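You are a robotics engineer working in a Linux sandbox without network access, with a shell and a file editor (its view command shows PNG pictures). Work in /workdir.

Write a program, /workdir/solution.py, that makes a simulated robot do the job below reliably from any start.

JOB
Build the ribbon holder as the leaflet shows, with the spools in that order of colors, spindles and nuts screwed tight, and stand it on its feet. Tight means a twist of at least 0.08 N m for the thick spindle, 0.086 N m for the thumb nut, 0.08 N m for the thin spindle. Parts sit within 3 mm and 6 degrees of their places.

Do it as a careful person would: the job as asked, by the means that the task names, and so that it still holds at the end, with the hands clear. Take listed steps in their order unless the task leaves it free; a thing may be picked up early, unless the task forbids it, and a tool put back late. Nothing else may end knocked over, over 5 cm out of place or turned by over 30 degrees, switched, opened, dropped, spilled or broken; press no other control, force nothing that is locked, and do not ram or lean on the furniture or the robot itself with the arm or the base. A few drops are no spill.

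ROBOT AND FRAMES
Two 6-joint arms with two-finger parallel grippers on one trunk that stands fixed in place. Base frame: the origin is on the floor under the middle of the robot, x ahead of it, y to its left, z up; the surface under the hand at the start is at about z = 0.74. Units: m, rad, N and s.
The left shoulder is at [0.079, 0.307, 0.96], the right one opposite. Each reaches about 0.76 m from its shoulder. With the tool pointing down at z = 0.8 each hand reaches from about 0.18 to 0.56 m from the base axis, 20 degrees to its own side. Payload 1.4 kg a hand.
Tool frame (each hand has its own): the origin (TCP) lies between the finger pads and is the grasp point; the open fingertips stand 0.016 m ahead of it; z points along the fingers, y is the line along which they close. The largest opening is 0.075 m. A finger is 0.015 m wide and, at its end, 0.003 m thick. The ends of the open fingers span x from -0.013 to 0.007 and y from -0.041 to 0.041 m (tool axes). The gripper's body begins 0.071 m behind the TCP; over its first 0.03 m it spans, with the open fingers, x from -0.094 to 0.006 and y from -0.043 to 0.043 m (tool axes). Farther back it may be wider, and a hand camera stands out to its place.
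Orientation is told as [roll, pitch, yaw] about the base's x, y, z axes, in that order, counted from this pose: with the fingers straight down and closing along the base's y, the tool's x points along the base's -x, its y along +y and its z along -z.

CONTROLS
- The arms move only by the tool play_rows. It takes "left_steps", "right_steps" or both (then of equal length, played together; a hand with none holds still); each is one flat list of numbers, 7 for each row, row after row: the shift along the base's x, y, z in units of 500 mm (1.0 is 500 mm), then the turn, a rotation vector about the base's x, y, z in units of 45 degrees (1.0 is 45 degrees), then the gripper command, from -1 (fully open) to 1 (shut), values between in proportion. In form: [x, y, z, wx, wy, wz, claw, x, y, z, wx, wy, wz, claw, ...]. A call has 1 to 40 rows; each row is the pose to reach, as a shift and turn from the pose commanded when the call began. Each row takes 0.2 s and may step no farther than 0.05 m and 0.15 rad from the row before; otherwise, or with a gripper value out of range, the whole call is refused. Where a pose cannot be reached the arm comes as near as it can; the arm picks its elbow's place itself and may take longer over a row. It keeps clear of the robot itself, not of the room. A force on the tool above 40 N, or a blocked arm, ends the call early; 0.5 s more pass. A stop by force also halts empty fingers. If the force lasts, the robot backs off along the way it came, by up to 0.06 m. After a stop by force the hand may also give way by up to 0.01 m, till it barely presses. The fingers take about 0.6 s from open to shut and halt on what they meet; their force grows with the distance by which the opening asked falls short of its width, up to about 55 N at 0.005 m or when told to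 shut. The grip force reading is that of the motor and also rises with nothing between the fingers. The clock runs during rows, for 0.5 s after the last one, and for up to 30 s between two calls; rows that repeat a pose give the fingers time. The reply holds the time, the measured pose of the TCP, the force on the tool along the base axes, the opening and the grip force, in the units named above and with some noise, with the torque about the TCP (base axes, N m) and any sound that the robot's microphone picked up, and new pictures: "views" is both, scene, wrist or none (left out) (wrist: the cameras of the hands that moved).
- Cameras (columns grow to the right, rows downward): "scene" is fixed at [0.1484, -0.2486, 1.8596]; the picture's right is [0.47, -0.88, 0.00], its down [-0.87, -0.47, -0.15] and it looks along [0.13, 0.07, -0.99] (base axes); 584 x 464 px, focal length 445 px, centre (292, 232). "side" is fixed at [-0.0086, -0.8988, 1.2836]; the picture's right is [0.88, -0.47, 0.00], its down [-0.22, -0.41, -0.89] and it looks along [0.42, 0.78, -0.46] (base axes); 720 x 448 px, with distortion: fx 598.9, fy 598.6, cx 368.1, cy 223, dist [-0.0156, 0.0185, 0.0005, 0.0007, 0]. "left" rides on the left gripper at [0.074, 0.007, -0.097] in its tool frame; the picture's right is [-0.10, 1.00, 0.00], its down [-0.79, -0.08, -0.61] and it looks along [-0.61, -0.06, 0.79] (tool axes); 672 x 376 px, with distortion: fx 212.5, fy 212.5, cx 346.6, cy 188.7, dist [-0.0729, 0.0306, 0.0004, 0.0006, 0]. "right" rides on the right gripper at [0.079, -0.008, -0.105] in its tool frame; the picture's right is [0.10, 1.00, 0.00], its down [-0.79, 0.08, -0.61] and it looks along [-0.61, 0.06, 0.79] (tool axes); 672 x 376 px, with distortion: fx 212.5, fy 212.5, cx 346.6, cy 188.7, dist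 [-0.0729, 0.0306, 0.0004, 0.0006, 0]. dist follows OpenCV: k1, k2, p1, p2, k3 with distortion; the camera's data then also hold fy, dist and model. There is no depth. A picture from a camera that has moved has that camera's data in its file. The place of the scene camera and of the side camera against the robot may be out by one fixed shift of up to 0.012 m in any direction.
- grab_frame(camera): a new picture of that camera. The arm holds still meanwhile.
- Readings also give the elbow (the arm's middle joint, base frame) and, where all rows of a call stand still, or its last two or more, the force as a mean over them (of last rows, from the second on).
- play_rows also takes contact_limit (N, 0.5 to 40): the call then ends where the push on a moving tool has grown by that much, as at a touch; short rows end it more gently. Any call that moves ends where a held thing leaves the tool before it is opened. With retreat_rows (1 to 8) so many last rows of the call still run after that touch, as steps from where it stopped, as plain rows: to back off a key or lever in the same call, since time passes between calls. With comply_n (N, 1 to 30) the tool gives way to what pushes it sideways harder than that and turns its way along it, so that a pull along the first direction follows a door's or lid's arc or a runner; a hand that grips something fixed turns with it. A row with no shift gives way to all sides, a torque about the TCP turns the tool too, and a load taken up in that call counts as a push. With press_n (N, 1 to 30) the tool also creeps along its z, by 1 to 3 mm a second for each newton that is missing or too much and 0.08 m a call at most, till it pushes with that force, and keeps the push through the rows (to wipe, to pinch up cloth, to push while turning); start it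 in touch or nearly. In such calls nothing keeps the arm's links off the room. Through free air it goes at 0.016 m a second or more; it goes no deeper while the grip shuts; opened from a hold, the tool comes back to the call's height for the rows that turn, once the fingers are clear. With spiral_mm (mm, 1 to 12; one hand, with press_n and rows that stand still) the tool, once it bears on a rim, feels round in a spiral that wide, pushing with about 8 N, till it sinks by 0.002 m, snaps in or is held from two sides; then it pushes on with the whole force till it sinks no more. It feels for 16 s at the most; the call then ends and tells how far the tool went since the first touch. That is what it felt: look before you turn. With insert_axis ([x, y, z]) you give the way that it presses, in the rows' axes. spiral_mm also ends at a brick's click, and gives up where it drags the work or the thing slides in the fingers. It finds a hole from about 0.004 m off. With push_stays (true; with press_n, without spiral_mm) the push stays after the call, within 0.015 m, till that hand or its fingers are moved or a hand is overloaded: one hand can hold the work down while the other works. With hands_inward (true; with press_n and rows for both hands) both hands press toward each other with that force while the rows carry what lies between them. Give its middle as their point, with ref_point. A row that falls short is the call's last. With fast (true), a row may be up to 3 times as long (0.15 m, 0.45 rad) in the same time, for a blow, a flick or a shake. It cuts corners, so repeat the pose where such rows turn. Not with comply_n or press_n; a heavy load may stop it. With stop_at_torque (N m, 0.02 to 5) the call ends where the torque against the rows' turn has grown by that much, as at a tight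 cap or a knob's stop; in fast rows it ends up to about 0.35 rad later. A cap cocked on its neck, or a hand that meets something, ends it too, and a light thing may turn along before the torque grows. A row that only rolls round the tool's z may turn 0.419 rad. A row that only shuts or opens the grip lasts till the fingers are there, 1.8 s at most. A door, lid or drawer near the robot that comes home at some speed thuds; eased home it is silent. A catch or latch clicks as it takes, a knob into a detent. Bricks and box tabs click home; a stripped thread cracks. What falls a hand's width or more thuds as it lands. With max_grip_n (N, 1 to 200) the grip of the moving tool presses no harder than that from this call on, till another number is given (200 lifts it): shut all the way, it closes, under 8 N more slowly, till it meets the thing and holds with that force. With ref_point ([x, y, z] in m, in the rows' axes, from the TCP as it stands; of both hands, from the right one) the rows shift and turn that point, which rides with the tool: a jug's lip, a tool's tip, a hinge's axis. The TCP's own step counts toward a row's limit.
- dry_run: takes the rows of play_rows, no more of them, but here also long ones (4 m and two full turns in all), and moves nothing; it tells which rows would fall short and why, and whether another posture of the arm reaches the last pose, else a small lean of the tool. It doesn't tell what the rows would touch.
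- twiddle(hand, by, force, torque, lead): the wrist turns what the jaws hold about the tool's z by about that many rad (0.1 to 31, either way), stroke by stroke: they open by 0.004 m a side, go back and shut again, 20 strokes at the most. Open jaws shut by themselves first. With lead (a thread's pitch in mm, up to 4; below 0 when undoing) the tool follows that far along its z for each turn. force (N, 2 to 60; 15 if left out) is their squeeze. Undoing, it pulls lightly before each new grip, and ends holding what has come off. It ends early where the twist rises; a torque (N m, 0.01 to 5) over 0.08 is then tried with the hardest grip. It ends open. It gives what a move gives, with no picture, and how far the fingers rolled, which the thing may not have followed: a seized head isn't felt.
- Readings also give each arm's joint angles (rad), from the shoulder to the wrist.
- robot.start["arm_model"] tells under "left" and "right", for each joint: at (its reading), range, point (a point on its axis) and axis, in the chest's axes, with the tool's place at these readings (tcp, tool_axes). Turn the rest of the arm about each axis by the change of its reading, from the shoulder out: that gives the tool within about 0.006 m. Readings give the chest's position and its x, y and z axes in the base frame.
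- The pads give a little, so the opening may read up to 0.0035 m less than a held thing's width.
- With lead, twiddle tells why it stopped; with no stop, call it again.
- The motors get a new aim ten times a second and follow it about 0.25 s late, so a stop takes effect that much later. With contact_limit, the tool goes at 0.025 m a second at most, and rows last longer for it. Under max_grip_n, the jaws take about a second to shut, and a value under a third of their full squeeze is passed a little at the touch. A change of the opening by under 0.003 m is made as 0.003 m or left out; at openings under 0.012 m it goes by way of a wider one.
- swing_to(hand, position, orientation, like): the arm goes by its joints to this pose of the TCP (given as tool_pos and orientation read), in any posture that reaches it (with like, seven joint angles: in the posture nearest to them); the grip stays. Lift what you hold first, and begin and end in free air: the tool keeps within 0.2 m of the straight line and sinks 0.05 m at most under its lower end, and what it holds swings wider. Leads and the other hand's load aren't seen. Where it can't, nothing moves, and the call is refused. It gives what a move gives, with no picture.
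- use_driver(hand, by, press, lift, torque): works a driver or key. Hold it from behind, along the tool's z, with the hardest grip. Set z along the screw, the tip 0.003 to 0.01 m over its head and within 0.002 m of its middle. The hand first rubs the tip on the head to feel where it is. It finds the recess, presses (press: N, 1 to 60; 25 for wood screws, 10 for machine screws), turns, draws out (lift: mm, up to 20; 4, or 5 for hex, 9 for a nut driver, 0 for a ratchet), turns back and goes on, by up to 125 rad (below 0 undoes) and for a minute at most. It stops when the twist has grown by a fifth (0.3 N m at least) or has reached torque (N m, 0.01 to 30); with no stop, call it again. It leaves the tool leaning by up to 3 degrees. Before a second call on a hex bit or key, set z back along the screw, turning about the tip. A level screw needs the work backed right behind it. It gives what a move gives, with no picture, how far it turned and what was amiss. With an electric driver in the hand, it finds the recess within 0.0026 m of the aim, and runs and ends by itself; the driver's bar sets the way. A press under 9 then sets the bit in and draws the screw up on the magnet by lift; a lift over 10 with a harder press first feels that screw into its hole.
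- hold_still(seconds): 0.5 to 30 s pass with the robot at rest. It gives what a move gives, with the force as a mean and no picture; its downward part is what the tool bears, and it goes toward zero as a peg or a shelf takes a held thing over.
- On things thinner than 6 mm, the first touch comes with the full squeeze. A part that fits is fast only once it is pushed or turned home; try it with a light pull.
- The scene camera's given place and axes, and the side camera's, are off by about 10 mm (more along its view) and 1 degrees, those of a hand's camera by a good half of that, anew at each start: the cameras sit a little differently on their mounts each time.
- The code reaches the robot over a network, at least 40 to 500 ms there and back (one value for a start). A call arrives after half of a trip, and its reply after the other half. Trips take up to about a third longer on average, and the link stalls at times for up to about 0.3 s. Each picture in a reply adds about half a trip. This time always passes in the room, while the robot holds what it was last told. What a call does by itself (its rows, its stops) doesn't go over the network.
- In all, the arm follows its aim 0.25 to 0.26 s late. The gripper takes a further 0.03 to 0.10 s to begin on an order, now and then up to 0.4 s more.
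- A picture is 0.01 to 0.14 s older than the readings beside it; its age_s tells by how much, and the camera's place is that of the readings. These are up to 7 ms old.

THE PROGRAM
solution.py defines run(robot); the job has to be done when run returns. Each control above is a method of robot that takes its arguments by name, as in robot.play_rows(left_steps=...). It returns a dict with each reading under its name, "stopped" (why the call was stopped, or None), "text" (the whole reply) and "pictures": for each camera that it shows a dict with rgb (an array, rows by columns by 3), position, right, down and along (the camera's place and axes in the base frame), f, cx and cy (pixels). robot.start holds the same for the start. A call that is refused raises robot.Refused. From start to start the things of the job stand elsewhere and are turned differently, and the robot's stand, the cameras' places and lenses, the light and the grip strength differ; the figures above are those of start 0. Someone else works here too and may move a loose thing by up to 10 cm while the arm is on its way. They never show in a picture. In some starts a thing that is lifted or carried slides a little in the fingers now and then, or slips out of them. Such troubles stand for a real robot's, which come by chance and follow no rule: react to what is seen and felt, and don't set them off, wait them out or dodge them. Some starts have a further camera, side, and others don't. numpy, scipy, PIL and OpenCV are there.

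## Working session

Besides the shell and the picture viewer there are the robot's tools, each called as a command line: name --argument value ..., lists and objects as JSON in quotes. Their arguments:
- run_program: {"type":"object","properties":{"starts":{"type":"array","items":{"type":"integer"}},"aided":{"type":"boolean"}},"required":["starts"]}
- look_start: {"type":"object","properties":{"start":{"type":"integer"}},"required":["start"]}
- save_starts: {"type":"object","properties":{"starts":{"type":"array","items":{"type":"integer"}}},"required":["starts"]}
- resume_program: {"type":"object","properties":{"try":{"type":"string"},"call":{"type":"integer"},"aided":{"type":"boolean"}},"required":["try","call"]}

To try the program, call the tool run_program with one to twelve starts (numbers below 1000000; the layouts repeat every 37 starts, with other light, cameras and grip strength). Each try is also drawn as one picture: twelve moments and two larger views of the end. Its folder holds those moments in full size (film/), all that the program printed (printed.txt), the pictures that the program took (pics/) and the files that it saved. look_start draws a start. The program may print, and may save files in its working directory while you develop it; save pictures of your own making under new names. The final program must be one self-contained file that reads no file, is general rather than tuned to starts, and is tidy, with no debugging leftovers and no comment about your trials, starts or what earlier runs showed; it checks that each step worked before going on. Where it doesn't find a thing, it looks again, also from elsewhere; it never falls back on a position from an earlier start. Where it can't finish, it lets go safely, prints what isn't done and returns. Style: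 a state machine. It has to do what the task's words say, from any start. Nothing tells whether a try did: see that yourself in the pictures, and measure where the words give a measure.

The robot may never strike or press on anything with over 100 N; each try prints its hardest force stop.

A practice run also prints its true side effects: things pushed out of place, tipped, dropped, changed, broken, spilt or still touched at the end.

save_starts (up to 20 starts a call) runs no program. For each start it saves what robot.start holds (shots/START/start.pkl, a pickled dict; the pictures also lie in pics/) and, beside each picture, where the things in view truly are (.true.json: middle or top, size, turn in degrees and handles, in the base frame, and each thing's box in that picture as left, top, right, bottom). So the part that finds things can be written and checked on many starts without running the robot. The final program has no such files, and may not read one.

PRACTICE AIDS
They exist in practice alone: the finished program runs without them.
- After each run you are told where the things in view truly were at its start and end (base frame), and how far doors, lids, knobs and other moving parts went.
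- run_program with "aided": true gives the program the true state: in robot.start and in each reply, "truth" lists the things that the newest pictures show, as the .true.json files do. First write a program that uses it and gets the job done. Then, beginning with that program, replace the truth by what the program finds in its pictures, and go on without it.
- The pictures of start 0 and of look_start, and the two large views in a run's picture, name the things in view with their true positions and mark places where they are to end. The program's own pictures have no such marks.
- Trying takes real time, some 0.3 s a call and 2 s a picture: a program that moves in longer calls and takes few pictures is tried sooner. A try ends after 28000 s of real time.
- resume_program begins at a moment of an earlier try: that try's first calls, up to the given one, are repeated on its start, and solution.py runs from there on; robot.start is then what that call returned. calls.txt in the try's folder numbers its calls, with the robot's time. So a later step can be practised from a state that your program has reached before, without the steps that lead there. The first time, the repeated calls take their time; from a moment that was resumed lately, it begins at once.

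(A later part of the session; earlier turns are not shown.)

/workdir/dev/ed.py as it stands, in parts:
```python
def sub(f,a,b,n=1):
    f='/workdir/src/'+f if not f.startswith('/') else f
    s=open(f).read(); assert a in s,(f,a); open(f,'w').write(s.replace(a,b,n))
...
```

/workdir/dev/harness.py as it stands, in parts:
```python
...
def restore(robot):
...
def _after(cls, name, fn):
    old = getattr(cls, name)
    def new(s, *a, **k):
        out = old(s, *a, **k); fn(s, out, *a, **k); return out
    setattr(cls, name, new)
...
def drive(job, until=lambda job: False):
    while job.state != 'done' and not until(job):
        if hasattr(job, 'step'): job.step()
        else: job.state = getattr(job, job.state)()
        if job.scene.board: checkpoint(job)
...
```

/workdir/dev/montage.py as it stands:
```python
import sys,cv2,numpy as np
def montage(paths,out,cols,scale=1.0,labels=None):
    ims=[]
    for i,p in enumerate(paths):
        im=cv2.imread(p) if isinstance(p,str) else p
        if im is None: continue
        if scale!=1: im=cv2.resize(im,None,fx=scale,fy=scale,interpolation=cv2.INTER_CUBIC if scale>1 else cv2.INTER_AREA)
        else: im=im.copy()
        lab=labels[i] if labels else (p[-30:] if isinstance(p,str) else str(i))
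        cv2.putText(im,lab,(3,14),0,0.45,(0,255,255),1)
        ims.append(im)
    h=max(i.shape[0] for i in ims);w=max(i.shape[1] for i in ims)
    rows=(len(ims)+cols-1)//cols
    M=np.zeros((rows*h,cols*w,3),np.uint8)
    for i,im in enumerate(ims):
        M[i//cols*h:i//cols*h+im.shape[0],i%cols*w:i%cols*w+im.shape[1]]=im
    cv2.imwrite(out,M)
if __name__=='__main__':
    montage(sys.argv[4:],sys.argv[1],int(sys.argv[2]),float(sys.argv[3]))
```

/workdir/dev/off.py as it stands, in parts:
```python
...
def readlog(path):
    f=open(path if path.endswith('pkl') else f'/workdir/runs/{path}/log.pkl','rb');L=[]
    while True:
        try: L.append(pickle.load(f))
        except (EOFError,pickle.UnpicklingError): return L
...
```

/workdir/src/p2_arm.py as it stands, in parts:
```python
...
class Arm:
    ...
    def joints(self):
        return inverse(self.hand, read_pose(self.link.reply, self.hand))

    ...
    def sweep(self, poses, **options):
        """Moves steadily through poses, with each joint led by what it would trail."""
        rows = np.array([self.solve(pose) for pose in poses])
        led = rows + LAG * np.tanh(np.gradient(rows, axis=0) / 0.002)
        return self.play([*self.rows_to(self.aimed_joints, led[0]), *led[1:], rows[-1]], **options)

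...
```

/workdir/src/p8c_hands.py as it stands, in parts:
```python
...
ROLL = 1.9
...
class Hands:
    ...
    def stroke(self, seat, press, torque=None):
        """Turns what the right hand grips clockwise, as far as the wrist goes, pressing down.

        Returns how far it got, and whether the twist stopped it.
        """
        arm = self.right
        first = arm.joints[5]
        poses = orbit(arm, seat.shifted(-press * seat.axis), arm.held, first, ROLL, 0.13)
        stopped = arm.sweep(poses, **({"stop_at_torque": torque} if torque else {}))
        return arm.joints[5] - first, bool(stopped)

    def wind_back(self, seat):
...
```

```bash
cd /workdir; cat src/p9_job.py; cat dev/harness.py dev/y1.py dev/mk.sh dev/resume.txt
```

```text
# ---------------------------------------------------------------------------
# The job
# ---------------------------------------------------------------------------

STACKS = {"thin": ("pink", "orange", "teal", "blue", "purple"), "thick": ("red", "yellow", "green")}
ORDER = ("thick", "thin", "rail", *STACKS["thin"], *STACKS["thick"], "plain panel", *NUTS)
# Where each part ends, in the frame of the threaded panel.
SEATS = {name: Pose((*HOLE[name], 0)) for name in HOLE}
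SEATS.update({name: Pose((*HOLE[spindle], count * SPOOLS[name][1][4]))
              for spindle, names in STACKS.items() for count, name in enumerate(names, 1)})
SEATS["plain panel"] = Pose((0, 0, BODY + PANEL))
SEATS.update({name: Pose((*HOLE[spindle], BODY + PANEL + NUT_HEIGHT))
              for name, spindle in zip(NUTS, STACKS)})
# The length of thread that each screwed part has to go down.
THREADS = {"thick": 0.01, "thin": 0.01, **dict.fromkeys(NUTS, STUD - PANEL)}
# The tool's pose on a panel that it grips by its rounded edge.
SIDE_GRIP = Pose((0.036, -0.003, -PANEL / 2), [(0, 0, -1), (-1, 0, 0), (0, 1, 0)])
STUD_GRIP = Thing("stud", [])
STUD_GRIP.width = 0.006


class Job:
    """The state machine. Each state does a step, checks it and names the next."""

    def __init__(self, robot):
        self.link = Link(robot)
        self.left, self.right = self.arms = [Arm(self.link, hand) for hand in ("left", "right")]
        self.scene = Scene(self.arms)
        self.eyes = Eyes(self.scene)
        self.hands = Hands(self.scene, self.eyes)
        self.things = self.scene.things
        self.views = []
        self.to_do = list(ORDER)
        self.state = "survey"

    @property
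    def holder(self):
        return self.things[HOLDER]

    @property
    def part(self):
        return self.things[self.to_do[0]]

    @property
    def seat(self):
        return self.holder.pose @ SEATS[self.part.name]

    def take_views(self, arm, postures):
        for joints in postures:
            self.views.append(self.scene.view_from(arm, joints))
            mark_spools(self.views[-1])
        self.scene.park(arm)

    def take_stock(self):
        """Calibrates the arms and lists the things that the pictures so far show."""
        poses, _ = calibrate(self.arms, self.views)
        panel = make_panel(HOLDER)
        panel.pose = find_flat_panel(panel, self.views)
        if panel.pose is None:
            raise Trouble("the threaded panel is not to be seen")
        for view in self.views:
            mark_panel(view, panel, self.scene.standing(self.things.get(panel.name)))
        poses, miss = calibrate(self.arms, self.views)
        near = nearest_views(self.views, panel, panel.pose, 4)
        panel.pose, _ = pin_down(panel, near, panel.pose, 0.02, LYING)
        board = find_board(self.views)
        if board is None:
            raise Trouble("the board and its racks are not to be seen")
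        self.scene.board = make_board(board)
        things = [panel, make_panel("plain panel", board @ RACKED)]
        things += [make_rod(name, board @ Pose((RACK_X, y, 0.012))) for name, y in RACK_Y.items()]
        things += [make_spool(name, SPOOLS[name][1], poses[name]) for name in SPOOLS if name in poses]
        self.things.clear()
        self.things.update({thing.name: thing for thing in things})
        for name, pose in zip(NUTS, find_nuts(self.views, self.scene)):
            self.things[name] = make_nut(name, pose)
        return np.array([pose.p for pose in poses.values()]), miss

    def survey(self):
        for arm in self.arms:
            self.scene.park(arm)
            arm.shake([arm.aimed_joints])
        for arm in self.arms:
            self.take_views(arm, LOOKOUTS * MIRROR[arm.hand])
        landmarks, _ = self.take_stock()
        for arm in self.arms:
            self.take_views(arm, varied_postures(self.scene, arm, landmarks, 9))
        _, self.miss = self.take_stock()
        return "place_holder"

    def unfit_from_above(self, pose):
        """How badly a pose of the holder suits work on its spindles with the hand upright."""
        spindles = pose([(*HOLE[name], 0) for name in STACKS])
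        radii = np.linalg.norm((spindles - ROOT["right"])[:, :2], axis=1)
        racked = [thing.pose.p[:2] for thing in self.scene.standing() if thing.name in RACK_Y]
        if radii.max() > 0.448 or (racked and cdist(spindles[:, :2], racked).min() < 0.07):
            return math.inf
        return 6 * max(0.0, radii.max() - 0.38, 0.28 - radii.min())

    def unfit_from_side(self, pose):
        """How badly a pose of the holder suits work with the hand level."""
        tool = pose @ SEATS["plain panel"] @ SIDE_GRIP
        if joint_room(inverse("right", tool)) < 0:
            return math.inf
        room = min(joint_room(self.right.solve(tool.backed(back))) for back in (0, 0.04))
        return 3 * max(0.0, 0.15 - room) if room > 0.04 else math.inf

    def place_holder(self):
        if not self.to_do:
            self.hands.arrange(self.unfit_from_side)
            return "stand_up"
        if self.part.name == "plain panel":
            self.hands.arrange(self.unfit_from_side, np.radians(np.arange(-130, 31, 8)))
            return "take_panel"
        self.hands.arrange(self.unfit_from_above)
        return "take_part"

    def take_part(self):
        name = self.part.name
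        self.hands.fetch(self.part, ANY_LEAN[:3] if name in SPOOLS else (0.0,))
        return "start_thread" if name in THREADS else "slip_on" if name in SPOOLS else "push_in"

    def start_thread(self):
        """Sets a spindle or nut on its thread, turns it once and tries it with a light pull."""
        arm, thread = self.right, THREADS[self.part.name]
        home = self.hands.line_up(
            SEATS[self.part.name], lambda seat: orbit(arm, seat, arm.held, -ROLL, ROLL, 1.0)[0],
            thread + 0.01, 0.035 if self.part.name in NUTS else 0.0)
        up = self.holder.pose.axis
        pressing = home.shifted((thread - 0.006) * up)
        arm.shake(arm.line(pressing, 0.003) + [arm.solve(pose) for pose in ring(pressing, 0.0015)],
                  fading=5, free=False)
        self.hands.stroke(self.seat.shifted(thread * up), 0.008)
        return "try_thread"

    def try_thread(self):
        """Pulls lightly at the part: if its thread has taken, it doesn't come away."""
        arm = self.right
        arm.slide(self.seat_grip(0.022), 0.005, fading=6, free=False, views="wrist")
        view = arm.look()
        self.eyes.gauge(arm, view)
        if self.eyes.lift_of_load(arm, self.holder, SEATS[self.part.name], view) > THREADS[self.part.name] + 0.005:
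            raise Trouble(f"the thread of the {self.part.name} didn't take")
        return "tighten"

    def seat_grip(self, rise):
        arm = self.right
        return orbit(arm, self.seat.shifted(rise * UP), arm.held, arm.joints[5], ROLL, 1.0)[0]

    def tighten(self):
        arm, part, seat = self.right, self.part, self.seat
        arm.load, arm.held = None, in_fingers(part.tips)
        part.pose = seat
        torque = 0.1
        for _ in range(30):
            arm.slide(orbit(arm, seat, arm.held, arm.joints[5], ROLL, 1.0)[0], 0.015, fading=2, free=False)
            arm.set_opening(part.width + 2 * FINGER_ROOM)
            self.hands.wind_back(seat)
            arm.grip(part, FIRM_GRIP)
            turned, stopped = self.hands.stroke(seat, 0.025, torque)
            if stopped and torque > 0.1 and turned < 0.8:
                break
            torque = 0.16 if stopped else 0.1
        else:
            raise Trouble(f"the {part.name} doesn't get tight")
        arm.slide(arm.pose, fading=2, free=False)
        arm.set_opening(part.width + 2 * FINGER_ROOM)
        self.hands.withdraw(arm)
        return "check_part"

    def stance_over(self, seat, rise):
        arm = self.right
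        stance = best_stance(
            self.scene, arm, seat, [arm.held], min(WIDEST, arm.load.width + 0.012),
            lambda pose: [pose.shifted(part * rise * UP) for part in (0, 0.5, 1)], [arm.load])
        if stance is None:
            raise Trouble(f"the hand has no room to put the {arm.load.name} in")
        return stance.pose

    def push_in(self):
        """Puts the rail's dowel into its hole."""
        arm, dowel = self.right, ROD_FOOT["rail"][1]
        home = self.hands.line_up(SEATS["rail"], lambda seat: self.stance_over(seat, 0.045), dowel + 0.01)
        up = self.holder.pose.axis
        self.hands.feel_in(home.shifted(dowel * up), dowel + 0.004)
        arm.slide(home.shifted(-0.02 * up), fading=3, free=False)
        arm.slide(arm.pose, fading=3, free=False)
        arm.let_go(0.006)
        self.hands.withdraw(arm, 0.05, up)
        return "check_part"

    def slip_on(self):
        """Slips a spool over its spindle, down to its place or as far as the hand can follow."""
        arm, spool = self.right, self.part
        x, y, level = SEATS[spool.name].p
        lowest = max(level + 0.001, BODY + STUD - 0.082 - spool.tips)
        rise = BODY + STUD + spool.height + 0.008 - lowest
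        goal = self.hands.line_up(Pose((x, y, lowest)), lambda seat: self.stance_over(seat, rise), rise, 0.04)
        up = self.holder.pose.axis
        self.hands.feel_in(goal.shifted((BODY + spool.height - lowest) * up), 0.012)
        arm.slide(goal, 0.007, fading=4, free=False)
        if (arm.pose.p - goal.p) @ up > 0.008:
            raise Trouble(f"the {spool.name} spool stuck on its spindle")
        arm.let_go(0.006)
        spool.pose = self.seat
        self.hands.withdraw(arm, BODY + STUD - lowest - spool.tips + 0.01, up)
        return "check_part"

    def check_part(self):
        """Sees that the part sits at its place, and counts it to the holder."""
        part = self.things.pop(self.part.name)
        seat = SEATS[part.name]
        stance = self.eyes.viewpoint(self.right, self.holder)
        view = self.eyes.look_from(self.right, stance.pose)
        mount(self.holder, part, seat)
        self.eyes.locate(self.holder, view)
        self.gap = self.eyes.height_over(part, self.holder.pose @ seat, view, 0.015)
        self.to_do.pop(0)
        return "place_holder"


def mount(holder, part, seat):
    if part.name in HOLE:
        holder.solids += rod_solids(part.name, HOLE[part.name])
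        if part.name in STACKS:
            holder.stud_free.append(part.name)
    elif part.name == "plain panel":
        holder.solids.append(Plate(panel_outline(), BODY, BODY + PANEL))
        holder.stud_free.clear()
    else:
        x, y, top = seat.p
        holder.plain_solids.append(Cylinder(part.width / 2 - 0.001, top - part.height, top - 0.002, (x, y)))

# ---- dev harness ----
import pickle as _pk, time as _time, os as _os, sys as _sys, traceback as _tb, glob as _glob
np.set_printoptions(suppress=True, linewidth=220, precision=4)
class Recorder:
    def __init__(s, robot):
        s._r = robot; s.start = robot.start; s.Refused = robot.Refused; s.n = 0
        s._f = open('log.pkl', 'wb'); s._dump('start', {}, robot.start); s.last_truth = robot.start.get('truth')
    def _dump(s, name, k, r):
        _pk.dump((name, k, r), s._f); s._f.flush()
    def __getattr__(s, name):
        if name.startswith('_'): raise AttributeError(name)
        def f(**k):
            s.n += 1
            try: r = getattr(s._r, name)(**k)
            except s.Refused as e:
                s._dump(name, k, {'refused': str(e)}); raise
            s._dump(name, k, r); s.last_truth = r.get('truth') or s.last_truth
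            e = extra(r)
            if e and _J: log('   [%d] SAYS' % _J[0].callno(), e)
            return r
        return f
_LOGF = []; _J = []
def log(*a):
    if not _LOGF: _LOGF.append(open('notes.txt', 'w'))
    print(*a, file=_LOGF[0], flush=True)
def mm(v): return np.round(np.asarray(v) * 1000, 1)
def deg(v): return np.round(np.degrees(v), 1)
def extra(r):
    keys = ('time_s', 'left', 'right_', 'chest', 'right joints')
    return [l[:200] for l in r['text'].split('\n') if l and not l.startswith(keys) and not any(w in l for w in _DULL)]
_DULL = ('rows played', 'Picture', 'picture')
Job.callno = lambda s: getattr(s, '_base', 0) + s.link.robot.n
def _key(r): return '%07.1f_%.3f_%.3f' % (r['time_s'], r['right_tool_pos'][0], r['left_tool_pos'][1])
def _P(p): return None if p is None else (p.p, p.R)
def snapshot(job):
    return dict(n=job.callno(), state=job.state, to_do=list(job.to_do), reply={k: v for k, v in job.link.reply.items() if k != 'pictures'},
        board=_P(job.scene.board.pose), things={n: _P(t.pose) for n, t in job.things.items()},
        arms=[dict(errors=a.errors, mount=_P(a.mount), given=_P(a.given_mount), aim=_P(a.aim), known=a.aim_known, claw=a.claw, load=a.load and a.load.name, held=_P(a.held)) for a in job.arms])
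def checkpoint(job, tag=''):
    _os.makedirs('ck', exist_ok=True); d = snapshot(job)
    _pk.dump(d, open('ck/%04d_%s_%s.pkl' % (d['n'], job.state, _key(d['reply'])), 'wb'))
    log('=== call', d['n'], 'time', d['reply']['time_s'], 'cpu %.0f' % _time.process_time(), 'NEXT', job.state, job.to_do[:1])
def make_part(n):
    return make_spool(n, SPOOLS[n][1]) if n in SPOOLS else make_nut(n) if n in NUTS else make_rod(n) if n in HOLE else make_panel(n)
class _Stub:
    def __init__(s, r): s.start = dict(r, pictures={h: dict(right=(1,0,0), down=(0,1,0), along=(0,0,1), position=(0,0,0)) for h in ('left', 'right')})
def rebuild(d):
    Q = lambda x: None if x is None else Pose(*x)
    job = Job(_Stub(d['reply'])); job._base = d['n']; job.state = d['state']; job.to_do = list(d['to_do'])
    job.scene.board = make_board(Q(d['board']))
    for n, p in d['things'].items(): job.things[n] = make_part(n); job.things[n].pose = Q(p)
    for n in ORDER:
        if n not in job.to_do: mount(job.holder, make_part(n), SEATS[n])
    for a, e in zip(job.arms, d['arms']):
        a.errors, a.mount, a.given_mount, a.aim, a.aim_known, a.claw, a.held = e['errors'], Q(e['mount']), Q(e['given']), Q(e['aim']), e['known'], e['claw'], Q(e['held'])
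        a.load = job.things[e['load']] if e['load'] else None
    return job
def restore(robot):
    if robot.start.get('time_s') == 0: job = Job(robot)
    else:
        found = sorted(_glob.glob('/workdir/runs/*/ck/*_%s.pkl' % _key(robot.start)))
        path, n = (found[-1], None) if found else open('/workdir/dev/resume.txt').read().split()
        job = rebuild(_pk.load(open(path, 'rb'))); job.link.robot = robot; job.link.reply = robot.start
        if n:
            job._base = int(n)
            for a in job.arms: a.lose_aim(); a.claw = 1.0 if a.reading('grasp_force') > 8 else 1 - 2 * min(a.opening, WIDEST) / WIDEST
        log('RESUMED', path, job._base)
    _J[:] = [job]; return job
def truths(job, names=None):
    out = []
    for t in job.link.robot.last_truth or []:
        if not names or any(n in t['name'] for n in names): out.append('%s %s y%s t%s' % (t['name'][:9], np.round(np.array(t['centre']) * 1000).astype(int), t['yaw'], t.get('tilt')))
    return ' | '.join(out)
def pstr(p): return '%s yaw %.1f tilt %s' % (mm(p.p), deg(p.yaw), deg(turn_vector(turn_between(UP * np.sign(p.axis[2] + 1e-9), p.axis)))[:2])
def state(job, arm, tag, names=None):
    r = job.link.reply
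    log('  [%d]' % job.callno(), tag, 't', r['time_s'], pstr(arm.pose), 'roll', deg(arm.joints[5]), 'aim-p', mm(arm.aim.p - read_pose(r, arm.hand).p), 'open', mm(arm.opening), 'F', arm.reading('wrist_force'), 'Mz', arm.reading('moment')[2])
    if names:
        if 'truth' not in r: job.link.robot.grab_frame(camera=arm.hand)
        log('       ', truths(job, names))
def _after(cls, name, fn):
    old = getattr(cls, name)
    def new(s, *a, **k):
        out = old(s, *a, **k); fn(s, out, *a, **k); return out
    setattr(cls, name, new)
def _tn(n): return ['spool'] if n in SPOOLS else ['nut'] if n in NUTS else [n[:5]]
def _near(job, thing):
    T = [t for t in job.link.robot.last_truth or [] if _tn(thing.name)[0] in t['name']]
    if not T: return ''
    t = min(T, key=lambda t: span(np.array(t['centre']) - thing.pose.p)); return 'TRUE %s y%s t%s' % (np.round(np.array(t['centre']) * 1000).astype(int), t['yaw'], t.get('tilt'))
_MET = []
_fit0 = fit
def fit(*a, **k):
    out = _fit0(*a, **k); _MET.append('%.2f/%d' % out[1:]); return out
def _met():
    s = ' '.join(_MET[-3:]); _MET.clear(); return s
_after(Eyes, 'locate', lambda s, o, t, v: log('  [%d] locate' % _J[0].callno(), v.arm.hand[0], t.name, o, pstr(t.pose), '' if t.name in SPOOLS else _met(), _near(_J[0], t)))
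_after(Eyes, 'gauge', lambda s, o, a, v: log('  [%d] gauge' % _J[0].callno(), a.load.name, mm(a.held.p), 'axis', a.held.axis, _met()))
_after(Eyes, 'height_over', lambda s, o, t, *a: log('  [%d] height' % _J[0].callno(), t.name, None if o is None else mm(o), _met()))
_after(Eyes, 'lift_of_load', lambda s, o, a, *r: log('  [%d] lift' % _J[0].callno(), mm(o), _met(), truths(_J[0], ['thread', a.load.name[:3]])))
_after(Arm, 'grip', lambda s, o, t, f: state(_J[0], s, 'grip ' + s.hand[0] + ' ' + t.name))
_after(Arm, 'let_go', lambda s, o, r: state(_J[0], s, 'let go'))
_after(Arm, 'settle', lambda s, o, g, *a: log('  [%d] settled' % _J[0].callno(), mm(s.pose.p - g.p), deg(turn_vector(s.pose.R @ g.R.T))))
_after(Hands, 'stroke', lambda s, o, *a: state(_J[0], s.right, 'stroke %.2f %s' % o))
_after(Hands, 'feel_in', lambda s, o, t, d: log('  [%d] felt in' % _J[0].callno(), mm(s.right.pose.p - t.p)))
_after(Hands, 'drag', lambda s, o, g: log('  [%d] dragged to' % _J[0].callno(), pstr(g), 'guess', pstr(s.holder.pose)))
_after(Hands, 'lead', lambda s, o, g: log('  [%d] led to' % _J[0].callno(), pstr(g), 'guess', pstr(s.holder.pose)))
def drive(job, until=lambda job: False):
    while job.state != 'done' and not until(job):
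        if hasattr(job, 'step'): job.step()
        else: job.state = getattr(job, job.state)()
        if job.scene.board: checkpoint(job)
def run(robot):
    try: experiment(Recorder(robot))
    except Exception as e:
        log(_tb.format_exc()); print('EXC', repr(e)[:200])
def experiment(robot):
    job=restore(robot)
    n=[0]
    def lim(s,o,*a):
        n[0]+=1
        if n[0]>4 and job.to_do[0]=='thick': raise RuntimeError('no stop')
    _after(Hands,'stroke',lim)
    drive(job,lambda j:j.to_do[0]=='thin' and j.state=='tighten')
#!/bin/bash
# usage: mk.sh experiment.py
cd /workdir; cat src/p*.py dev/harness.py dev/$1 > solution.py; python3 -m py_compile solution.py && echo built
/workdir/runs/021_start0/ck/0085_tighten_00271.7_0.425_0.443.pkl 126
```

```bash
cd /workdir; sed -n '/^def experiment/,$p' runs/018_start0/solution.py; cat runs/018_start0/notes.txt | cut -c1-260 | tail -60; cat runs/018_start0/calls.txt | tail -50 | cut -c1-220
```

```text
def experiment(robot):
    job=restore(robot); sc=job.scene; arm=job.right; T=job.things
    rod=T['thick']; panel=T['threaded panel'];N=['thick','threaded']
    hole=panel.pose((*HOLE['thick'],0))
    p=hole+(BODY-0.015+0.01)*UP
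    arm.aim=forward('right',arm.solve(at_roll(arm,p,-1.85)));arm.claw=1
    arm.set_opening(0,max_grip_n=45);state(job,arm,'hard')
    def still(tag):
        M=[]
        for k in range(1):
            r=job.link.call('hold_still',seconds=1);M.append(r['right_moment'][2])
        state(job,arm,tag+' lag %s'%mm(arm.aimed_joints-arm.joints),N)
    low=p-0.025*UP
    arm.play([arm.solve(at_roll(arm,p-d*UP,-1.85)) for d in(0.008,0.016,0.025)]);still('pressed')
    arm.play(orbit(arm,low,-1.85,-0.5,0.1)[:-1],stop_at_torque=0.1);still('free')
    log(arm.play(orbit(arm,low,-0.5,1.85,0.1)[:-1],stop_at_torque=0.1));state(job,arm,'stop');still('stop')
    r=arm.joints[5]
    for i in range(10):
        job.link.call('play_rows',right_steps=[0,0,0,0,0,-0.025/(math.pi/4),1]*2);arm.aim=arm.aim.turned(about(2,-0.025));still('more')
RESUMED over 86 time 393.8 271.4
hard n 87 t 395.2 p [ 414.1 -201.7  862.1] tilt [-0.4  0. ] roll -105.7 aim-p [-1.4  0.3 -1.7] open 20.5 F [1.6 0.2 0.2] Mz -0.02 grip 41.8 []
pressed lag [ -0.5  45.6  42.6 -79.6  -9.8  -4.2] n 89 t 398.2 p [ 414.  -202.4  860.6] tilt [-0.3 -0.6] roll -105.8 aim-p [ -1.3   1.1 -25.4] open 20.5 F [ 0.4  1.7 13.1] Mz -0.04 grip 41.3 []
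      threaded end [ 422 -160  755] y-99.0 t0 | thick spindl [ 424 -201  821] y-149.0 t0
free lag [ -5.5  61.1  29.  -59.4 -12.6  16.9] n 91 t 403.7 p [ 414.9 -202.8  860.1] tilt [-0.5 -0.8] roll -29.0 aim-p [ -2.8  -0.3 -29.9] open 20.7 F [-3.  -1.2 10.4] Mz 0.01 grip 42.4 []
      threaded end [ 423 -161  755] y-99.0 t0 | thick spindl [ 424 -201  821] y130.0 t0
stopped in row 21 (right hand): the torque grew by the amount asked; the commanded pose is now the measured one
stop n 92 t 408.9 p [ 414.1 -203.9  860.7] tilt [-0.7 -1.3] roll 78.0 aim-p [0. 0. 0.] open 20.7 F [-2.1  0.1 -0.2] Mz -0.06 grip 42.3 ['stopped in row 21 (right hand): the torque grew by the amount asked; the commanded pose is now the measured one']
stop lag [ 0.5 -1.3  2.3 -3.   1.9  7.3] n 93 t 410.6 p [ 413.8 -203.9  860.9] tilt [-0.6 -1.2] roll 77.6 aim-p [ 0.4  0.  -0.1] open 20.7 F [-1.9  0.5  0.4] Mz -0.06 grip 42.6 []
      threaded end [ 421 -160  756] y-98.0 t0 | thick spindl [ 423 -201  820] y13.0 t0
more lag [ 1.6 -4.2  6.5 -3.2  3.3 32.4] n 95 t 413.4 p [ 413.9 -204.3  860.9] tilt [-0.6 -1.2] roll 77.6 aim-p [ 0.3  0.4 -0.1] open 20.7 F [-0.5  0.4  0.9] Mz -0.02 grip 42.0 []
      threaded end [ 421 -160  756] y-98.0 t0 | thick spindl [ 423 -201  820] y13.0 t0
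more lag [-0.1 -7.4 11.7 -6.2 -2.  31.9] n 97 t 416.1 p [ 414.6 -204.4  860.7] tilt [-1.  -1.1] roll 79.0 aim-p [-0.4  0.5  0. ] open 20.7 F [ 1.3 -0.4 -0.1] Mz 0.05 grip 41.9 []
      threaded end [ 423 -161  755] y-100.0 t0 | thick spindl [ 424 -202  820] y11.0 t0
more lag [-1.3 -8.6 13.7 -6.8 -3.  31.7] n 99 t 418.9 p [ 414.9 -203.9  860.7] tilt [-1.1 -1.1] roll 80.5 aim-p [-0.7  0.1  0. ] open 20.7 F [ 0.1 -0.1  0.5] Mz 0.1 grip 41.6 []
      threaded end [ 424 -161  755] y-101.0 t0 | thick spindl [ 424 -202  820] y10.0 t0
more lag [ -1.4 -12.4  19.8 -11.2  -2.2  32.4] n 101 t 421.7 p [ 415.4 -203.6  860.8] tilt [-1.2 -0.9] roll 81.9 aim-p [-1.2 -0.2 -0.1] open 20.7 F [ 1.1 -0.7  0.7] Mz 0.09 grip 42.3 []
      threaded end [ 425 -161  755] y-102.0 t0 | thick spindl [ 424 -202  820] y8.0 t0
more lag [ -0.9 -14.9  22.9 -11.9  -0.9  35.9] n 103 t 424.5 p [ 415.9 -203.4  860.7] tilt [-1.2 -0.8] roll 83.1 aim-p [-1.7 -0.3  0. ] open 20.5 F [ 1.6 -1.   1.6] Mz 0.11 grip 41.9 []
      threaded end [ 426 -161  755] y-103.0 t0 | thick spindl [ 425 -202  820] y7.0 t0
more lag [  0.1 -17.3  25.5 -13.4  -0.1  31.8] n 105 t 427.3 p [ 416.4 -203.4  860.5] tilt [-1.2 -0.7] roll 84.8 aim-p [-2.2 -0.2  0.2] open 20.5 F [2.5 0.5 1.6] Mz 0.08 grip 41.5 []
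      threaded end [ 428 -161  755] y-105.0 t0 | thick spindl [ 425 -202  820] y6.0 t0
more lag [  1.2 -19.   28.3 -14.3   1.3  36.9] n 107 t 430.1 p [ 416.8 -203.5  860.6] tilt [-1.2 -0.6] roll 86.0 aim-p [-2.6 -0.1  0.1] open 20.5 F [ 1.9 -0.2  1.2] Mz 0.11 grip 42.1 []
      threaded end [ 429 -161  755] y-106.0 t0 | thick spindl [ 426 -201  820] y4.0 t0
more lag [  1.  -21.9  33.4 -16.6   1.3  35.6] n 109 t 432.9 p [ 417.7 -203.1  860.7] tilt [-1.3 -0.6] roll 87.5 aim-p [-3.5 -0.4 -0.1] open 20.5 F [1.9 0.1 1.6] Mz 0.07 grip 42.1 []
      threaded end [ 431 -160  755] y-108.0 t0 | thick spindl [ 426 -201  820] y3.0 t0
more lag [  3.3 -21.1  31.8 -13.6   3.6  37.9] n 111 t 435.7 p [ 418.  -203.4  860.7] tilt [-1.2 -0.6] roll 88.9 aim-p [-3.8  0.  -0.1] open 20.5 F [3.8 0.  3.5] Mz 0.11 grip 41.9 []
      threaded end [ 432 -160  755] y-109.0 t0 | thick spindl [ 427 -201  820] y2.0 t0
more lag [  3.6 -20.7  31.2 -15.    1.8  42.3] n 113 t 438.5 p [ 417.4 -203.9  860.6] tilt [-1.4 -0.4] roll 90.1 aim-p [-3.2  0.5  0. ] open 20.5 F [2.9 0.4 3.2] Mz 0.14 grip 41.4 []
      threaded end [ 432 -161  755] y-110.0 t0 | thick spindl [ 426 -201  820] y0.0 t0
103 327.4 s play_rows
104 331.1 s play_rows
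105 333.4 s play_rows
106 338.3 s play_rows
107 339.5 s play_rows
108 343.3 s play_rows
109 345.6 s play_rows
110 350.6 s play_rows
111 351.8 s play_rows
112 355.5 s play_rows
113 357.6 s play_rows
114 362.5 s play_rows
115 363.7 s play_rows
116 367.4 s play_rows
117 369.8 s play_rows
118 374.7 s play_rows
119 375.9 s play_rows
120 379.6 s play_rows
121 381.7 s play_rows
122 386.6 s play_rows
123 387.8 s play_rows
124 391.5 s play_rows
125 393.8 s play_rows
126 395.2 s play_rows
127 396.6 s play_rows
128 398.2 s hold_still
129 402.0 s play_rows
130 403.7 s hold_still
131 408.9 s play_rows
132 410.6 s hold_still
133 411.7 s play_rows
134 413.4 s hold_still
135 414.5 s play_rows
136 416.1 s hold_still
137 417.2 s play_rows
138 418.9 s hold_still
139 420.0 s play_rows
140 421.7 s hold_still
141 422.8 s play_rows
142 424.5 s hold_still
143 425.6 s play_rows
144 427.3 s hold_still
145 428.4 s play_rows
146 430.1 s hold_still
147 431.2 s play_rows
148 432.9 s hold_still
149 434.0 s play_rows
150 435.7 s hold_still
151 436.8 s play_rows
152 438.5 s hold_still
```

```bash
cd /workdir; cat runs/022_start0/notes.txt | cut -c1-260 | tail -30; tail -30 runs/022_start0/calls.txt | cut -c1-220; cat dev/off.py
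```

```text
  [131] stroke 3.75 False t 410.2 [ 414.2 -209.4  861.2] yaw 85.3 tilt [-2.3 -0.8] roll 106.6 aim-p [ -0.5  11.  -25.1] open 20.7 F [-1.2 -3.4 11.9] Mz 0.32
  [135] grip r thick t 418.0 [ 416.9 -204.6  864.1] yaw -46.8 tilt [-0.5  0.4] roll -108.5 aim-p [-1.2  0.9 -2.6] open 20.3 F [ 1.3  1.4 -0.1] Mz -0.07
  [136] stroke 3.76 False t 425.3 [ 408.  -188.3  862.3] yaw 85.9 tilt [2.9 0.9] roll 107.0 aim-p [  6.2 -10.6 -25.5] open 20.3 F [-2.3 -0.1 12.4] Mz 0.1
  [140] grip r thick t 433.2 [ 416.8 -202.8  863.1] yaw -46.8 tilt [0.2 0.8] roll -108.6 aim-p [-1.1 -0.9 -1.5] open 20.5 F [ 1.4  0.2 -1.5] Mz -0.01
  [141] stroke 3.75 False t 440.6 [ 412.  -193.9  860.8] yaw 86.3 tilt [ 1.3 -0.2] roll 106.5 aim-p [  1.9  -4.9 -24.3] open 20.3 F [-0.8  0.3 13.1] Mz 0.29
  [145] grip r thick t 448.4 [ 416.5 -203.1  863.9] yaw -46.6 tilt [-0.3  0.8] roll -108.6 aim-p [-0.7 -0.6 -2.3] open 20.5 F [1.5 0.7 0.6] Mz -0.07
  [146] stroke 3.76 False t 455.7 [ 408.2 -192.1  862.1] yaw 86.3 tilt [1.8 0.7] roll 106.6 aim-p [  6.   -6.7 -25.4] open 20.3 F [-1.3 -0.2 10.3] Mz 0.22
  [150] grip r thick t 463.5 [ 417.1 -201.5  864.5] yaw -46.9 tilt [0.2 0.5] roll -108.3 aim-p [-1.4 -2.3 -2.9] open 20.3 F [ 2.   1.4 -0.3] Mz -0.07
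  [151] stroke 3.75 False t 470.8 [ 408.  -193.2  862.8] yaw 86.2 tilt [1.7 0.4] roll 106.6 aim-p [  6.1  -5.6 -26.2] open 20.3 F [-0.2  0.7 12.9] Mz 0.13
Traceback (most recent call last):
  File "solution.py", line 2134, in run
    try: experiment(Recorder(robot))
         ~~~~~~~~~~^^^^^^^^^^^^^^^^^
  File "solution.py", line 2144, in experiment
    drive(job,lambda j:j.to_do[0]=='thin' and j.state=='tighten')
    ~~~~~^^^^^^^^^^^^^^^^^^^^^^^^^^^^^^^^^^^^^^^^^^^^^^^^^^^^^^^^
  File "solution.py", line 2131, in drive
    else: job.state = getattr(job, job.state)()
                      ~~~~~~~~~~~~~~~~~~~~~~~^^
  File "solution.py", line 1947, in tighten
    turned, stopped = self.hands.stroke(seat, 0.025, torque)
                      ~~~~~~~~~~~~~~~~~^^^^^^^^^^^^^^^^^^^^^
  File "solution.py", line 2104, in new
    out = old(s, *a, **k); fn(s, out, *a, **k); return out
                           ~~^^^^^^^^^^^^^^^^^
  File "solution.py", line 2142, in lim
    if n[0]>4 and job.to_do[0]=='thick': raise RuntimeError('no stop')
                                         ^^^^^^^^^^^^^^^^^^^^^^^^^^^^^
RuntimeError: no stop

122 381.2 s play_rows
123 385.1 s play_rows
124 386.2 s play_rows
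125 393.5 s play_rows
126 395.2 s play_rows
127 396.8 s play_rows
128 397.9 s play_rows
129 401.8 s play_rows
130 402.9 s play_rows
131 410.2 s play_rows
132 411.9 s play_rows
133 413.0 s play_rows
134 416.9 s play_rows
135 418.0 s play_rows
136 425.3 s play_rows
137 427.1 s play_rows
138 428.2 s play_rows
139 432.1 s play_rows
140 433.2 s play_rows
141 440.6 s play_rows
142 442.3 s play_rows
143 443.4 s play_rows
144 447.3 s play_rows
145 448.4 s play_rows
146 455.7 s play_rows
147 457.4 s play_rows
148 458.5 s play_rows
149 462.4 s play_rows
150 463.5 s play_rows
151 470.8 s play_rows
import os; os.environ['OPENBLAS_NUM_THREADS']='1'
import glob,pickle,time,sys
for f in sorted(glob.glob('/workdir/src/p*.py')): exec(compile(open(f).read(),f,'exec'))
_h=open('/workdir/dev/harness.py').read();exec(_h[:_h.index('def truths(')])
from montage import montage
def readlog(path):
    f=open(path if path.endswith('pkl') else f'/workdir/runs/{path}/log.pkl','rb');L=[]
    while True:
        try: L.append(pickle.load(f))
        except (EOFError,pickle.UnpicklingError): return L
def base_of(run):
    l=open(f'/workdir/runs/{run}/notes.txt').readline().split()
    return (int(l[2]) if len(l)>2 else int(os.path.basename(l[1])[:4]),l[1]) if l and l[0]=='RESUMED' else (0,None)
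_LOGS={}
def at(run,call,after=False):
    """job of the checkpoint before (or after) a call, and that call's view"""
    if run not in _LOGS: _LOGS.clear();_LOGS[run]=readlog(run)
    L=_LOGS[run];base,src=base_of(run);cks=([src] if src else [])+sorted(glob.glob(f'/workdir/runs/{run}/ck/*.pkl'))
    num=lambda c:int(os.path.basename(c)[:4]);before=[c for c in cks if num(c)<call]
    job=rebuild(pickle.load(open([c for c in cks if num(c)>=call][0] if after or not before else before[-1],'rb')))
    for n,k,r in L[:call-base+1]:
        if 'left_tool_pos' in r: job.link.reply=r
    V=[View(a,r['pictures'][a.hand]) for a in job.arms if a.hand in(r.get('pictures') or {})]
    for v in V: v.truth=r.get('truth')
    return job,(V[-1] if V else None)
def draw(view,items,zoom=2,others=(),crop=None):
    im=cv2.resize((255*(view.rgb[...,::-1]/255.)**0.75).astype(np.uint8),None,fx=zoom,fy=zoom,interpolation=cv2.INTER_CUBIC);U=[]
    for th,pose in items:
        pts,n,s=view.outline(th,pose,[o for o in others if o is not th])
        if not len(pts): continue
        px=view.project(pts);off,st=view.edge_offsets(px,n,s,1.5)
        for u,o,w in zip(px,off,st):
            U.append(u);c=(0,255,0) if abs(o)<0.8 and w>4.9 else (255,120,0) if w<=4.9 else (0,0,255)
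            cv2.circle(im,tuple(np.round(((u+0.5)*zoom-0.5)*16).astype(int)),16,c,-1,cv2.LINE_AA,4)
    if crop and U:
        c=((np.min(U,0)+np.max(U,0))/2*zoom).astype(int);im=np.pad(im,((crop,crop),(crop,crop),(0,0)))[c[1]+crop//2:c[1]+crop//2+crop,c[0]+crop//2:c[0]+crop//2+crop]
    return im
def plot(series,w=430,h=330):
    im=np.full((h,w,3),255,np.uint8);X=np.concatenate([s[0] for s in series]);Y=np.concatenate([s[1] for s in series])
    f=lambda x,y:(int(30+(x-X.min())/np.ptp(X)*(w-40)),int(h-15-(y-Y.min())/np.ptp(Y)*(h-35)))
    for (x,y),c in zip(series,[(255,0,0),(0,0,255),(150,150,150),(0,160,0)]):
        P=[f(a,b) for a,b in zip(x,y)]
        for a,b in zip(P,P[1:]): cv2.line(im,a,b,c,1);cv2.circle(im,b,2,c,-1)
    cv2.putText(im,'x %.1f..%.1f y %.1f..%.1f'%(X.min(),X.max(),Y.min(),Y.max()),(40,14),0,0.45,(0,0,0),1);return im
```

```bash
cd /workdir/dev; cat ed.py; python3 - <<'E'
from ed import *
sub('p8c_hands.py','''        stopped = arm.sweep(poses, **({"stop_at_torque": torque} if torque else {}))
        return arm.joints[5] - first, bool(stopped)
''','''        if torque is None:
            return arm.sweep(poses)
        middle = len(poses) // 2
        stopped = (arm.sweep(poses[:middle + 1], stop_at_torque=torque)
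                   or arm.sweep(poses[middle:], stop_at_torque=torque))
        return arm.joints[5] - first, bool(stopped)
'''.replace('return arm.sweep(poses)','return ROLL - first, bool(arm.sweep(poses))'))
E
cat > y1.py <<'E'
def experiment(robot):
    job=restore(robot)
    n=[0]
    def lim(s,o,*a):
        n[0]+=1
        if n[0]>4 and job.to_do[0]=='thick': raise RuntimeError('no stop')
        if n[0]>25: raise RuntimeError('no stop')
    _after(Hands,'stroke',lim)
    drive(job,lambda j:j.to_do[0]=='orange')
E
./mk.sh y1.py
```

```text
def sub(f,a,b,n=1):
    f='/workdir/src/'+f if not f.startswith('/') else f
    s=open(f).read(); assert a in s,(f,a); open(f,'w').write(s.replace(a,b,n))
def between(f,a,b,new):
    f='/workdir/src/'+f if not f.startswith('/') else f
    s=open(f).read(); i=s.index(a); j=s.index(b,i+1) if b else len(s); open(f,'w').write(s[:i]+new+s[j:])
built
```

resume_program --try "021_start0" --call 126 --aided true

```text
start 0: the program ran to its end; ended at 472 s after 29 calls; force stops 0; side effects: ribbon thick is still touched; picture: runs/023_start0/film.png
truly, at the start (base frame, m): threaded end panel middle [0.416, -0.16, 0.755], turned -91.0 degrees; broad ribbon spool middle [0.468, -0.015, 0.765], turned -87.0 degrees; broad ribbon spool middle [0.299, -0.114, 0.765], turned -2.0 degrees; broad ribbon spool middle [0.43, 0.249, 0.765], turned 138.0 degrees; narrow ribbon spool middle [0.546, -0.08, 0.759], turned 7.0 degrees; narrow ribbon spool middle [0.244, 0.266, 0.758], turned 164.0 degrees; narrow ribbon spool middle [0.492, 0.067, 0.759], turned 159.0 degrees; narrow ribbon spool middle [0.556, 0.148, 0.759], turned 87.0 degrees; narrow ribbon spool middle [0.404, 0.118, 0.759], turned -105.0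 degrees; cross rail middle [0.3, -0.518, 0.815], turned -91.0 degrees; plain end panel middle [0.431, -0.46, 0.794], turned -91.0 degrees; thick spindle middle [0.302, -0.418, 0.822], turned -91.0 degrees; thumb nut middle [0.548, -0.222, 0.757], turned 29.0 degrees; thin spindle middle [0.301, -0.468, 0.822], turned -91.0 degrees; thumb nut middle [0.495, -0.415, 0.757], turned 100.0 degrees; ribbon holder project board middle [0.431, -0.16, 0.752], turned -91.0 degrees
truly, at the end (base frame, m): threaded end panel middle [0.426, -0.239, 0.755], turned 94.0 degrees; broad ribbon spool middle [0.468, -0.015, 0.765], turned -87.0 degrees; broad ribbon spool middle [0.294, -0.085, 0.765], turned 29.0 degrees; broad ribbon spool middle [0.43, 0.249, 0.765], turned 138.0 degrees; narrow ribbon spool middle [0.546, -0.08, 0.759], turned 7.0 degrees; narrow ribbon spool middle [0.244, 0.266, 0.758], turned 164.0 degrees; narrow ribbon spool middle [0.492, 0.067, 0.759], turned 159.0 degrees; narrow ribbon spool middle [0.556, 0.148, 0.759], turned 87.0 degrees; narrow ribbon spool middle [0.404, 0.118, 0.759], turned -105.0 degrees; cross rail middle [0.3, -0.518, 0.815], turned -91.0 degrees; plain end panel middle [0.431, -0.46, 0.794], turned -91.0 degrees; thick spindle middle [0.415, -0.199, 0.82], turned -115.0 degrees; thumb nut middle [0.576, -0.263, 0.757], turned -177.0 degrees; thin spindle middle [0.301, -0.468, 0.822], turned -91.0 degrees; thumb nut middle [0.495, -0.415, 0.757], turned 100.0 degrees; ribbon holder project board middle [0.431, -0.16, 0.752], turned -91.0 degrees
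EXC RuntimeError('no stop')
```

```bash
cd /workdir; cat runs/023_start0/notes.txt | cut -c1-260 | head -14; cd dev; python3 - <<'E'
from off import *
L=readlog('023_start0')
for i,(n,k,r) in enumerate(L[:14]):
    print(i,n,{a:(b if not a.endswith('steps') else len(b)//7) for a,b in k.items()}, r['time_s'], r['right_moment'], r['right_wrist_force'], r['stopped'])
print(L[5][2]['text'])
print(np.array(L[5][1]['right_steps']).reshape(-1,7))
E
```

```text
RESUMED /workdir/runs/021_start0/ck/0085_tighten_00271.7_0.425_0.443.pkl 126
  [130] grip r thick t 402.9 [ 416.9 -202.5  863.6] yaw -46.7 tilt [-0.3  0.6] roll -108.4 aim-p [-1.2 -1.3 -2.1] open 20.7 F [1.9 0.7 0.3] Mz -0.05
   [131] SAYS ['stopped in row 18 (right hand): the torque grew by the amount asked; the commanded pose is now the measured one']
  [131] stroke 1.91 True t 407.6 [ 412.3 -204.3  862.3] yaw -162.1 tilt [ 0.1 -0.6] roll 0.9 aim-p [0. 0. 0.] open 20.5 F [-0.3  0.2  0.9] Mz 0.05
  [135] grip r thick t 413.8 [ 416.2 -204.4  859.1] yaw -46.7 tilt [-0.2  0.1] roll -108.6 aim-p [-0.6  0.6  2.4] open 20.5 F [1.9 1.6 0.2] Mz -0.01
  [137] stroke 3.76 False t 422.7 [ 407.4 -188.8  856.8] yaw 86.1 tilt [3.  0.5] roll 106.8 aim-p [  6.7 -10.1 -20.1] open 20.5 F [-0.6 -0.2 11. ] Mz 0.2
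  [141] grip r thick t 430.5 [ 414.9 -203.9  857.6] yaw -47.0 tilt [0.3 0.5] roll -108.5 aim-p [0.8 0.2 4. ] open 20.5 F [0.5 1.4 0.8] Mz -0.01
   [143] SAYS ['stopped in row 16 (right hand): the torque grew by the amount asked; the commanded pose is now the measured one']
  [143] stroke 3.59 True t 439.4 [ 405.9 -199.8  857. ] yaw 94.8 tilt [ 0.4 -0.1] roll 97.4 aim-p [0. 0. 0.] open 20.5 F [-1.7 -0.7  0.5] Mz -0.05
  [147] grip r thick t 446.9 [ 415.3 -202.5  859.4] yaw -45.2 tilt [-0.3  0.3] roll -109.9 aim-p [ 0.3 -1.2  2.1] open 20.5 F [ 1.1  0.5 -0.2] Mz -0.01
  [149] stroke 3.75 False t 455.3 [ 406.7 -185.3  857.1] yaw 87.8 tilt [3.6 0.8] roll 105.3 aim-p [  7.5 -13.7 -20.3] open 20.5 F [-2.8 -0.3 10.3] Mz 0.18
  [153] grip r thick t 463.1 [ 416.9 -200.5  859.7] yaw -44.9 tilt [0.3 0.2] roll -110.1 aim-p [-1.3 -3.3  1.8] open 20.5 F [0.9 0.7 0.3] Mz -0.04
  [155] stroke 3.75 False t 472.1 [ 406.9 -193.2  857.7] yaw 87.9 tilt [1.6 0.7] roll 104.9 aim-p [  7.2  -5.6 -21. ] open 20.5 F [-0.7  0.9 11.1] Mz 0.21
Traceback (most recent call last):
0 start {} 395.2 [0.04, -0.03, 0.02] [-2.3, -0.2, -0.1] None
1 play_rows {'right_steps': 4} 396.7 [0.07, -0.02, 0.01] [2.6, -0.4, 0.3] None
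2 play_rows {'right_steps': 1} 397.8 [0.02, 0.0, 0.0] [-0.2, 0.4, -0.2] None
3 play_rows {'right_steps': 16, 'fast': True} 401.8 [-0.01, 0.05, -0.04] [1.7, -0.2, 0.2] None
4 play_rows {'right_steps': 1, 'max_grip_n': 55} 402.9 [-0.08, 0.06, -0.05] [1.9, 0.7, 0.3] None
5 play_rows {'right_steps': 18, 'stop_at_torque': 0.1} 407.6 [0.08, 0.01, 0.05] [-0.3, 0.2, 0.9] stopped in row 18 (right hand): the torque grew by the amount asked; the commanded pose is now the measured one
6 play_rows {'right_steps': 4} 409.1 [0.14, -0.1, -0.01] [0.7, -1.6, 1.8] None
7 play_rows {'right_steps': 1} 410.2 [0.03, 0.04, 0.0] [1.7, 1.0, 0.8] None
8 play_rows {'right_steps': 9, 'fast': True} 412.7 [-0.01, 0.02, -0.03] [2.7, 1.5, -0.1] None
9 play_rows {'right_steps': 1, 'max_grip_n': 55} 413.8 [0.06, -0.03, -0.01] [1.9, 1.6, 0.2] None
10 play_rows {'right_steps': 18, 'stop_at_torque': 0.16} 418.1 [0.27, 0.23, 0.23] [-2.6, -2.8, 9.4] None
11 play_rows {'right_steps': 17, 'stop_at_torque': 0.16} 422.7 [-0.09, 0.26, 0.2] [-0.6, -0.2, 11.0] None
12 play_rows {'right_steps': 5} 424.4 [0.18, -0.05, 0.0] [-2.9, -0.4, 0.8] None
13 play_rows {'right_steps': 1} 425.5 [0.03, -0.01, -0.01] [-2.1, 0.1, -0.6] None
time_s: 407.6
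left_tool_pos: [0.325, 0.4423, 1.0607]
left_orientation: [0.007, -0.342, 0.491]
left_wrist_force: [0.9, -1.5, -0.2]
left_moment: [0.0, -0.01, 0.01]
left_gripper_width: 0.0751
left_grasp_force: 0.1
left_joint angles: [-0.489, 0.007, 0.0, 1.491, 1.302, 1.578, 0.002]
left_elbow: [0.0789, 0.3099, 1.224]
right_tool_pos: [0.4217, -0.1997, 0.8624]
right_orientation: [-0.031, -0.047, 0.267]
right_wrist_force: [-0.3, 0.2, 0.9]
right_moment: [0.08, 0.01, 0.05]
right_gripper_width: 0.0205
right_grasp_force: 54.7
right_joint angles: [0.283, 0.592, 0.0, 1.518, 0.984, 1.604, 0.017]
right_elbow: [0.221, -0.253, 1.179]
right joints allow a turn about the tool's z of: [2.094, -2.094]
chest position: [-0.0, -0.0, 0.9598]
chest axes: [[1.0, 0.0, 0.0], [0.0, 1.0, 0.0], [0.0, 0.0, 1.0]]
stopped in row 18 (right hand): the torque grew by the amount asked; the commanded pose is now the measured one
[[-0.0023  0.0027 -0.0602 -0.009   0.0231 -0.0162  1.    ]
 [-0.0034  0.0028 -0.0604 -0.0033  0.0195 -0.1807  1.    ]
 [-0.0042  0.0021 -0.0606  0.0025  0.0159 -0.3467  1.    ]
 [-0.0044 -0.0004 -0.0608  0.0083  0.0122 -0.5161  1.    ]
 [-0.0048 -0.0023 -0.061   0.014   0.0086 -0.6846  1.    ]
 [-0.0055 -0.0025 -0.0613  0.0197  0.0049 -0.8501  1.    ]
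 [-0.0063 -0.002  -0.0617  0.0254  0.0013 -1.0147  1.    ]
 [-0.007  -0.0013 -0.062   0.0311 -0.0024 -1.1791  1.    ]
 [-0.0077 -0.0006 -0.0624  0.0367 -0.0061 -1.3434  1.    ]
 [-0.0082  0.0001 -0.0628  0.0423 -0.0099 -1.5077  1.    ]
 [-0.0086  0.0009 -0.0631  0.0479 -0.0138 -1.672   1.    ]
 [-0.0088  0.0017 -0.0635  0.0534 -0.0177 -1.8363  1.    ]
 [-0.0089  0.0026 -0.0639  0.059  -0.0218 -2.0007  1.    ]
 [-0.0088  0.0034 -0.0642  0.0649 -0.0262 -2.165   1.    ]
 [-0.008   0.0044 -0.0641  0.0725 -0.0312 -2.3292  1.    ]
 [-0.0056  0.0057 -0.0616  0.0886 -0.0388 -2.4934  1.    ]
 [-0.0045  0.0065 -0.0582  0.1047 -0.0454 -2.6575  1.    ]
 [-0.0073  0.0087 -0.0552  0.1096 -0.0464 -2.6383  1.    ]]
```

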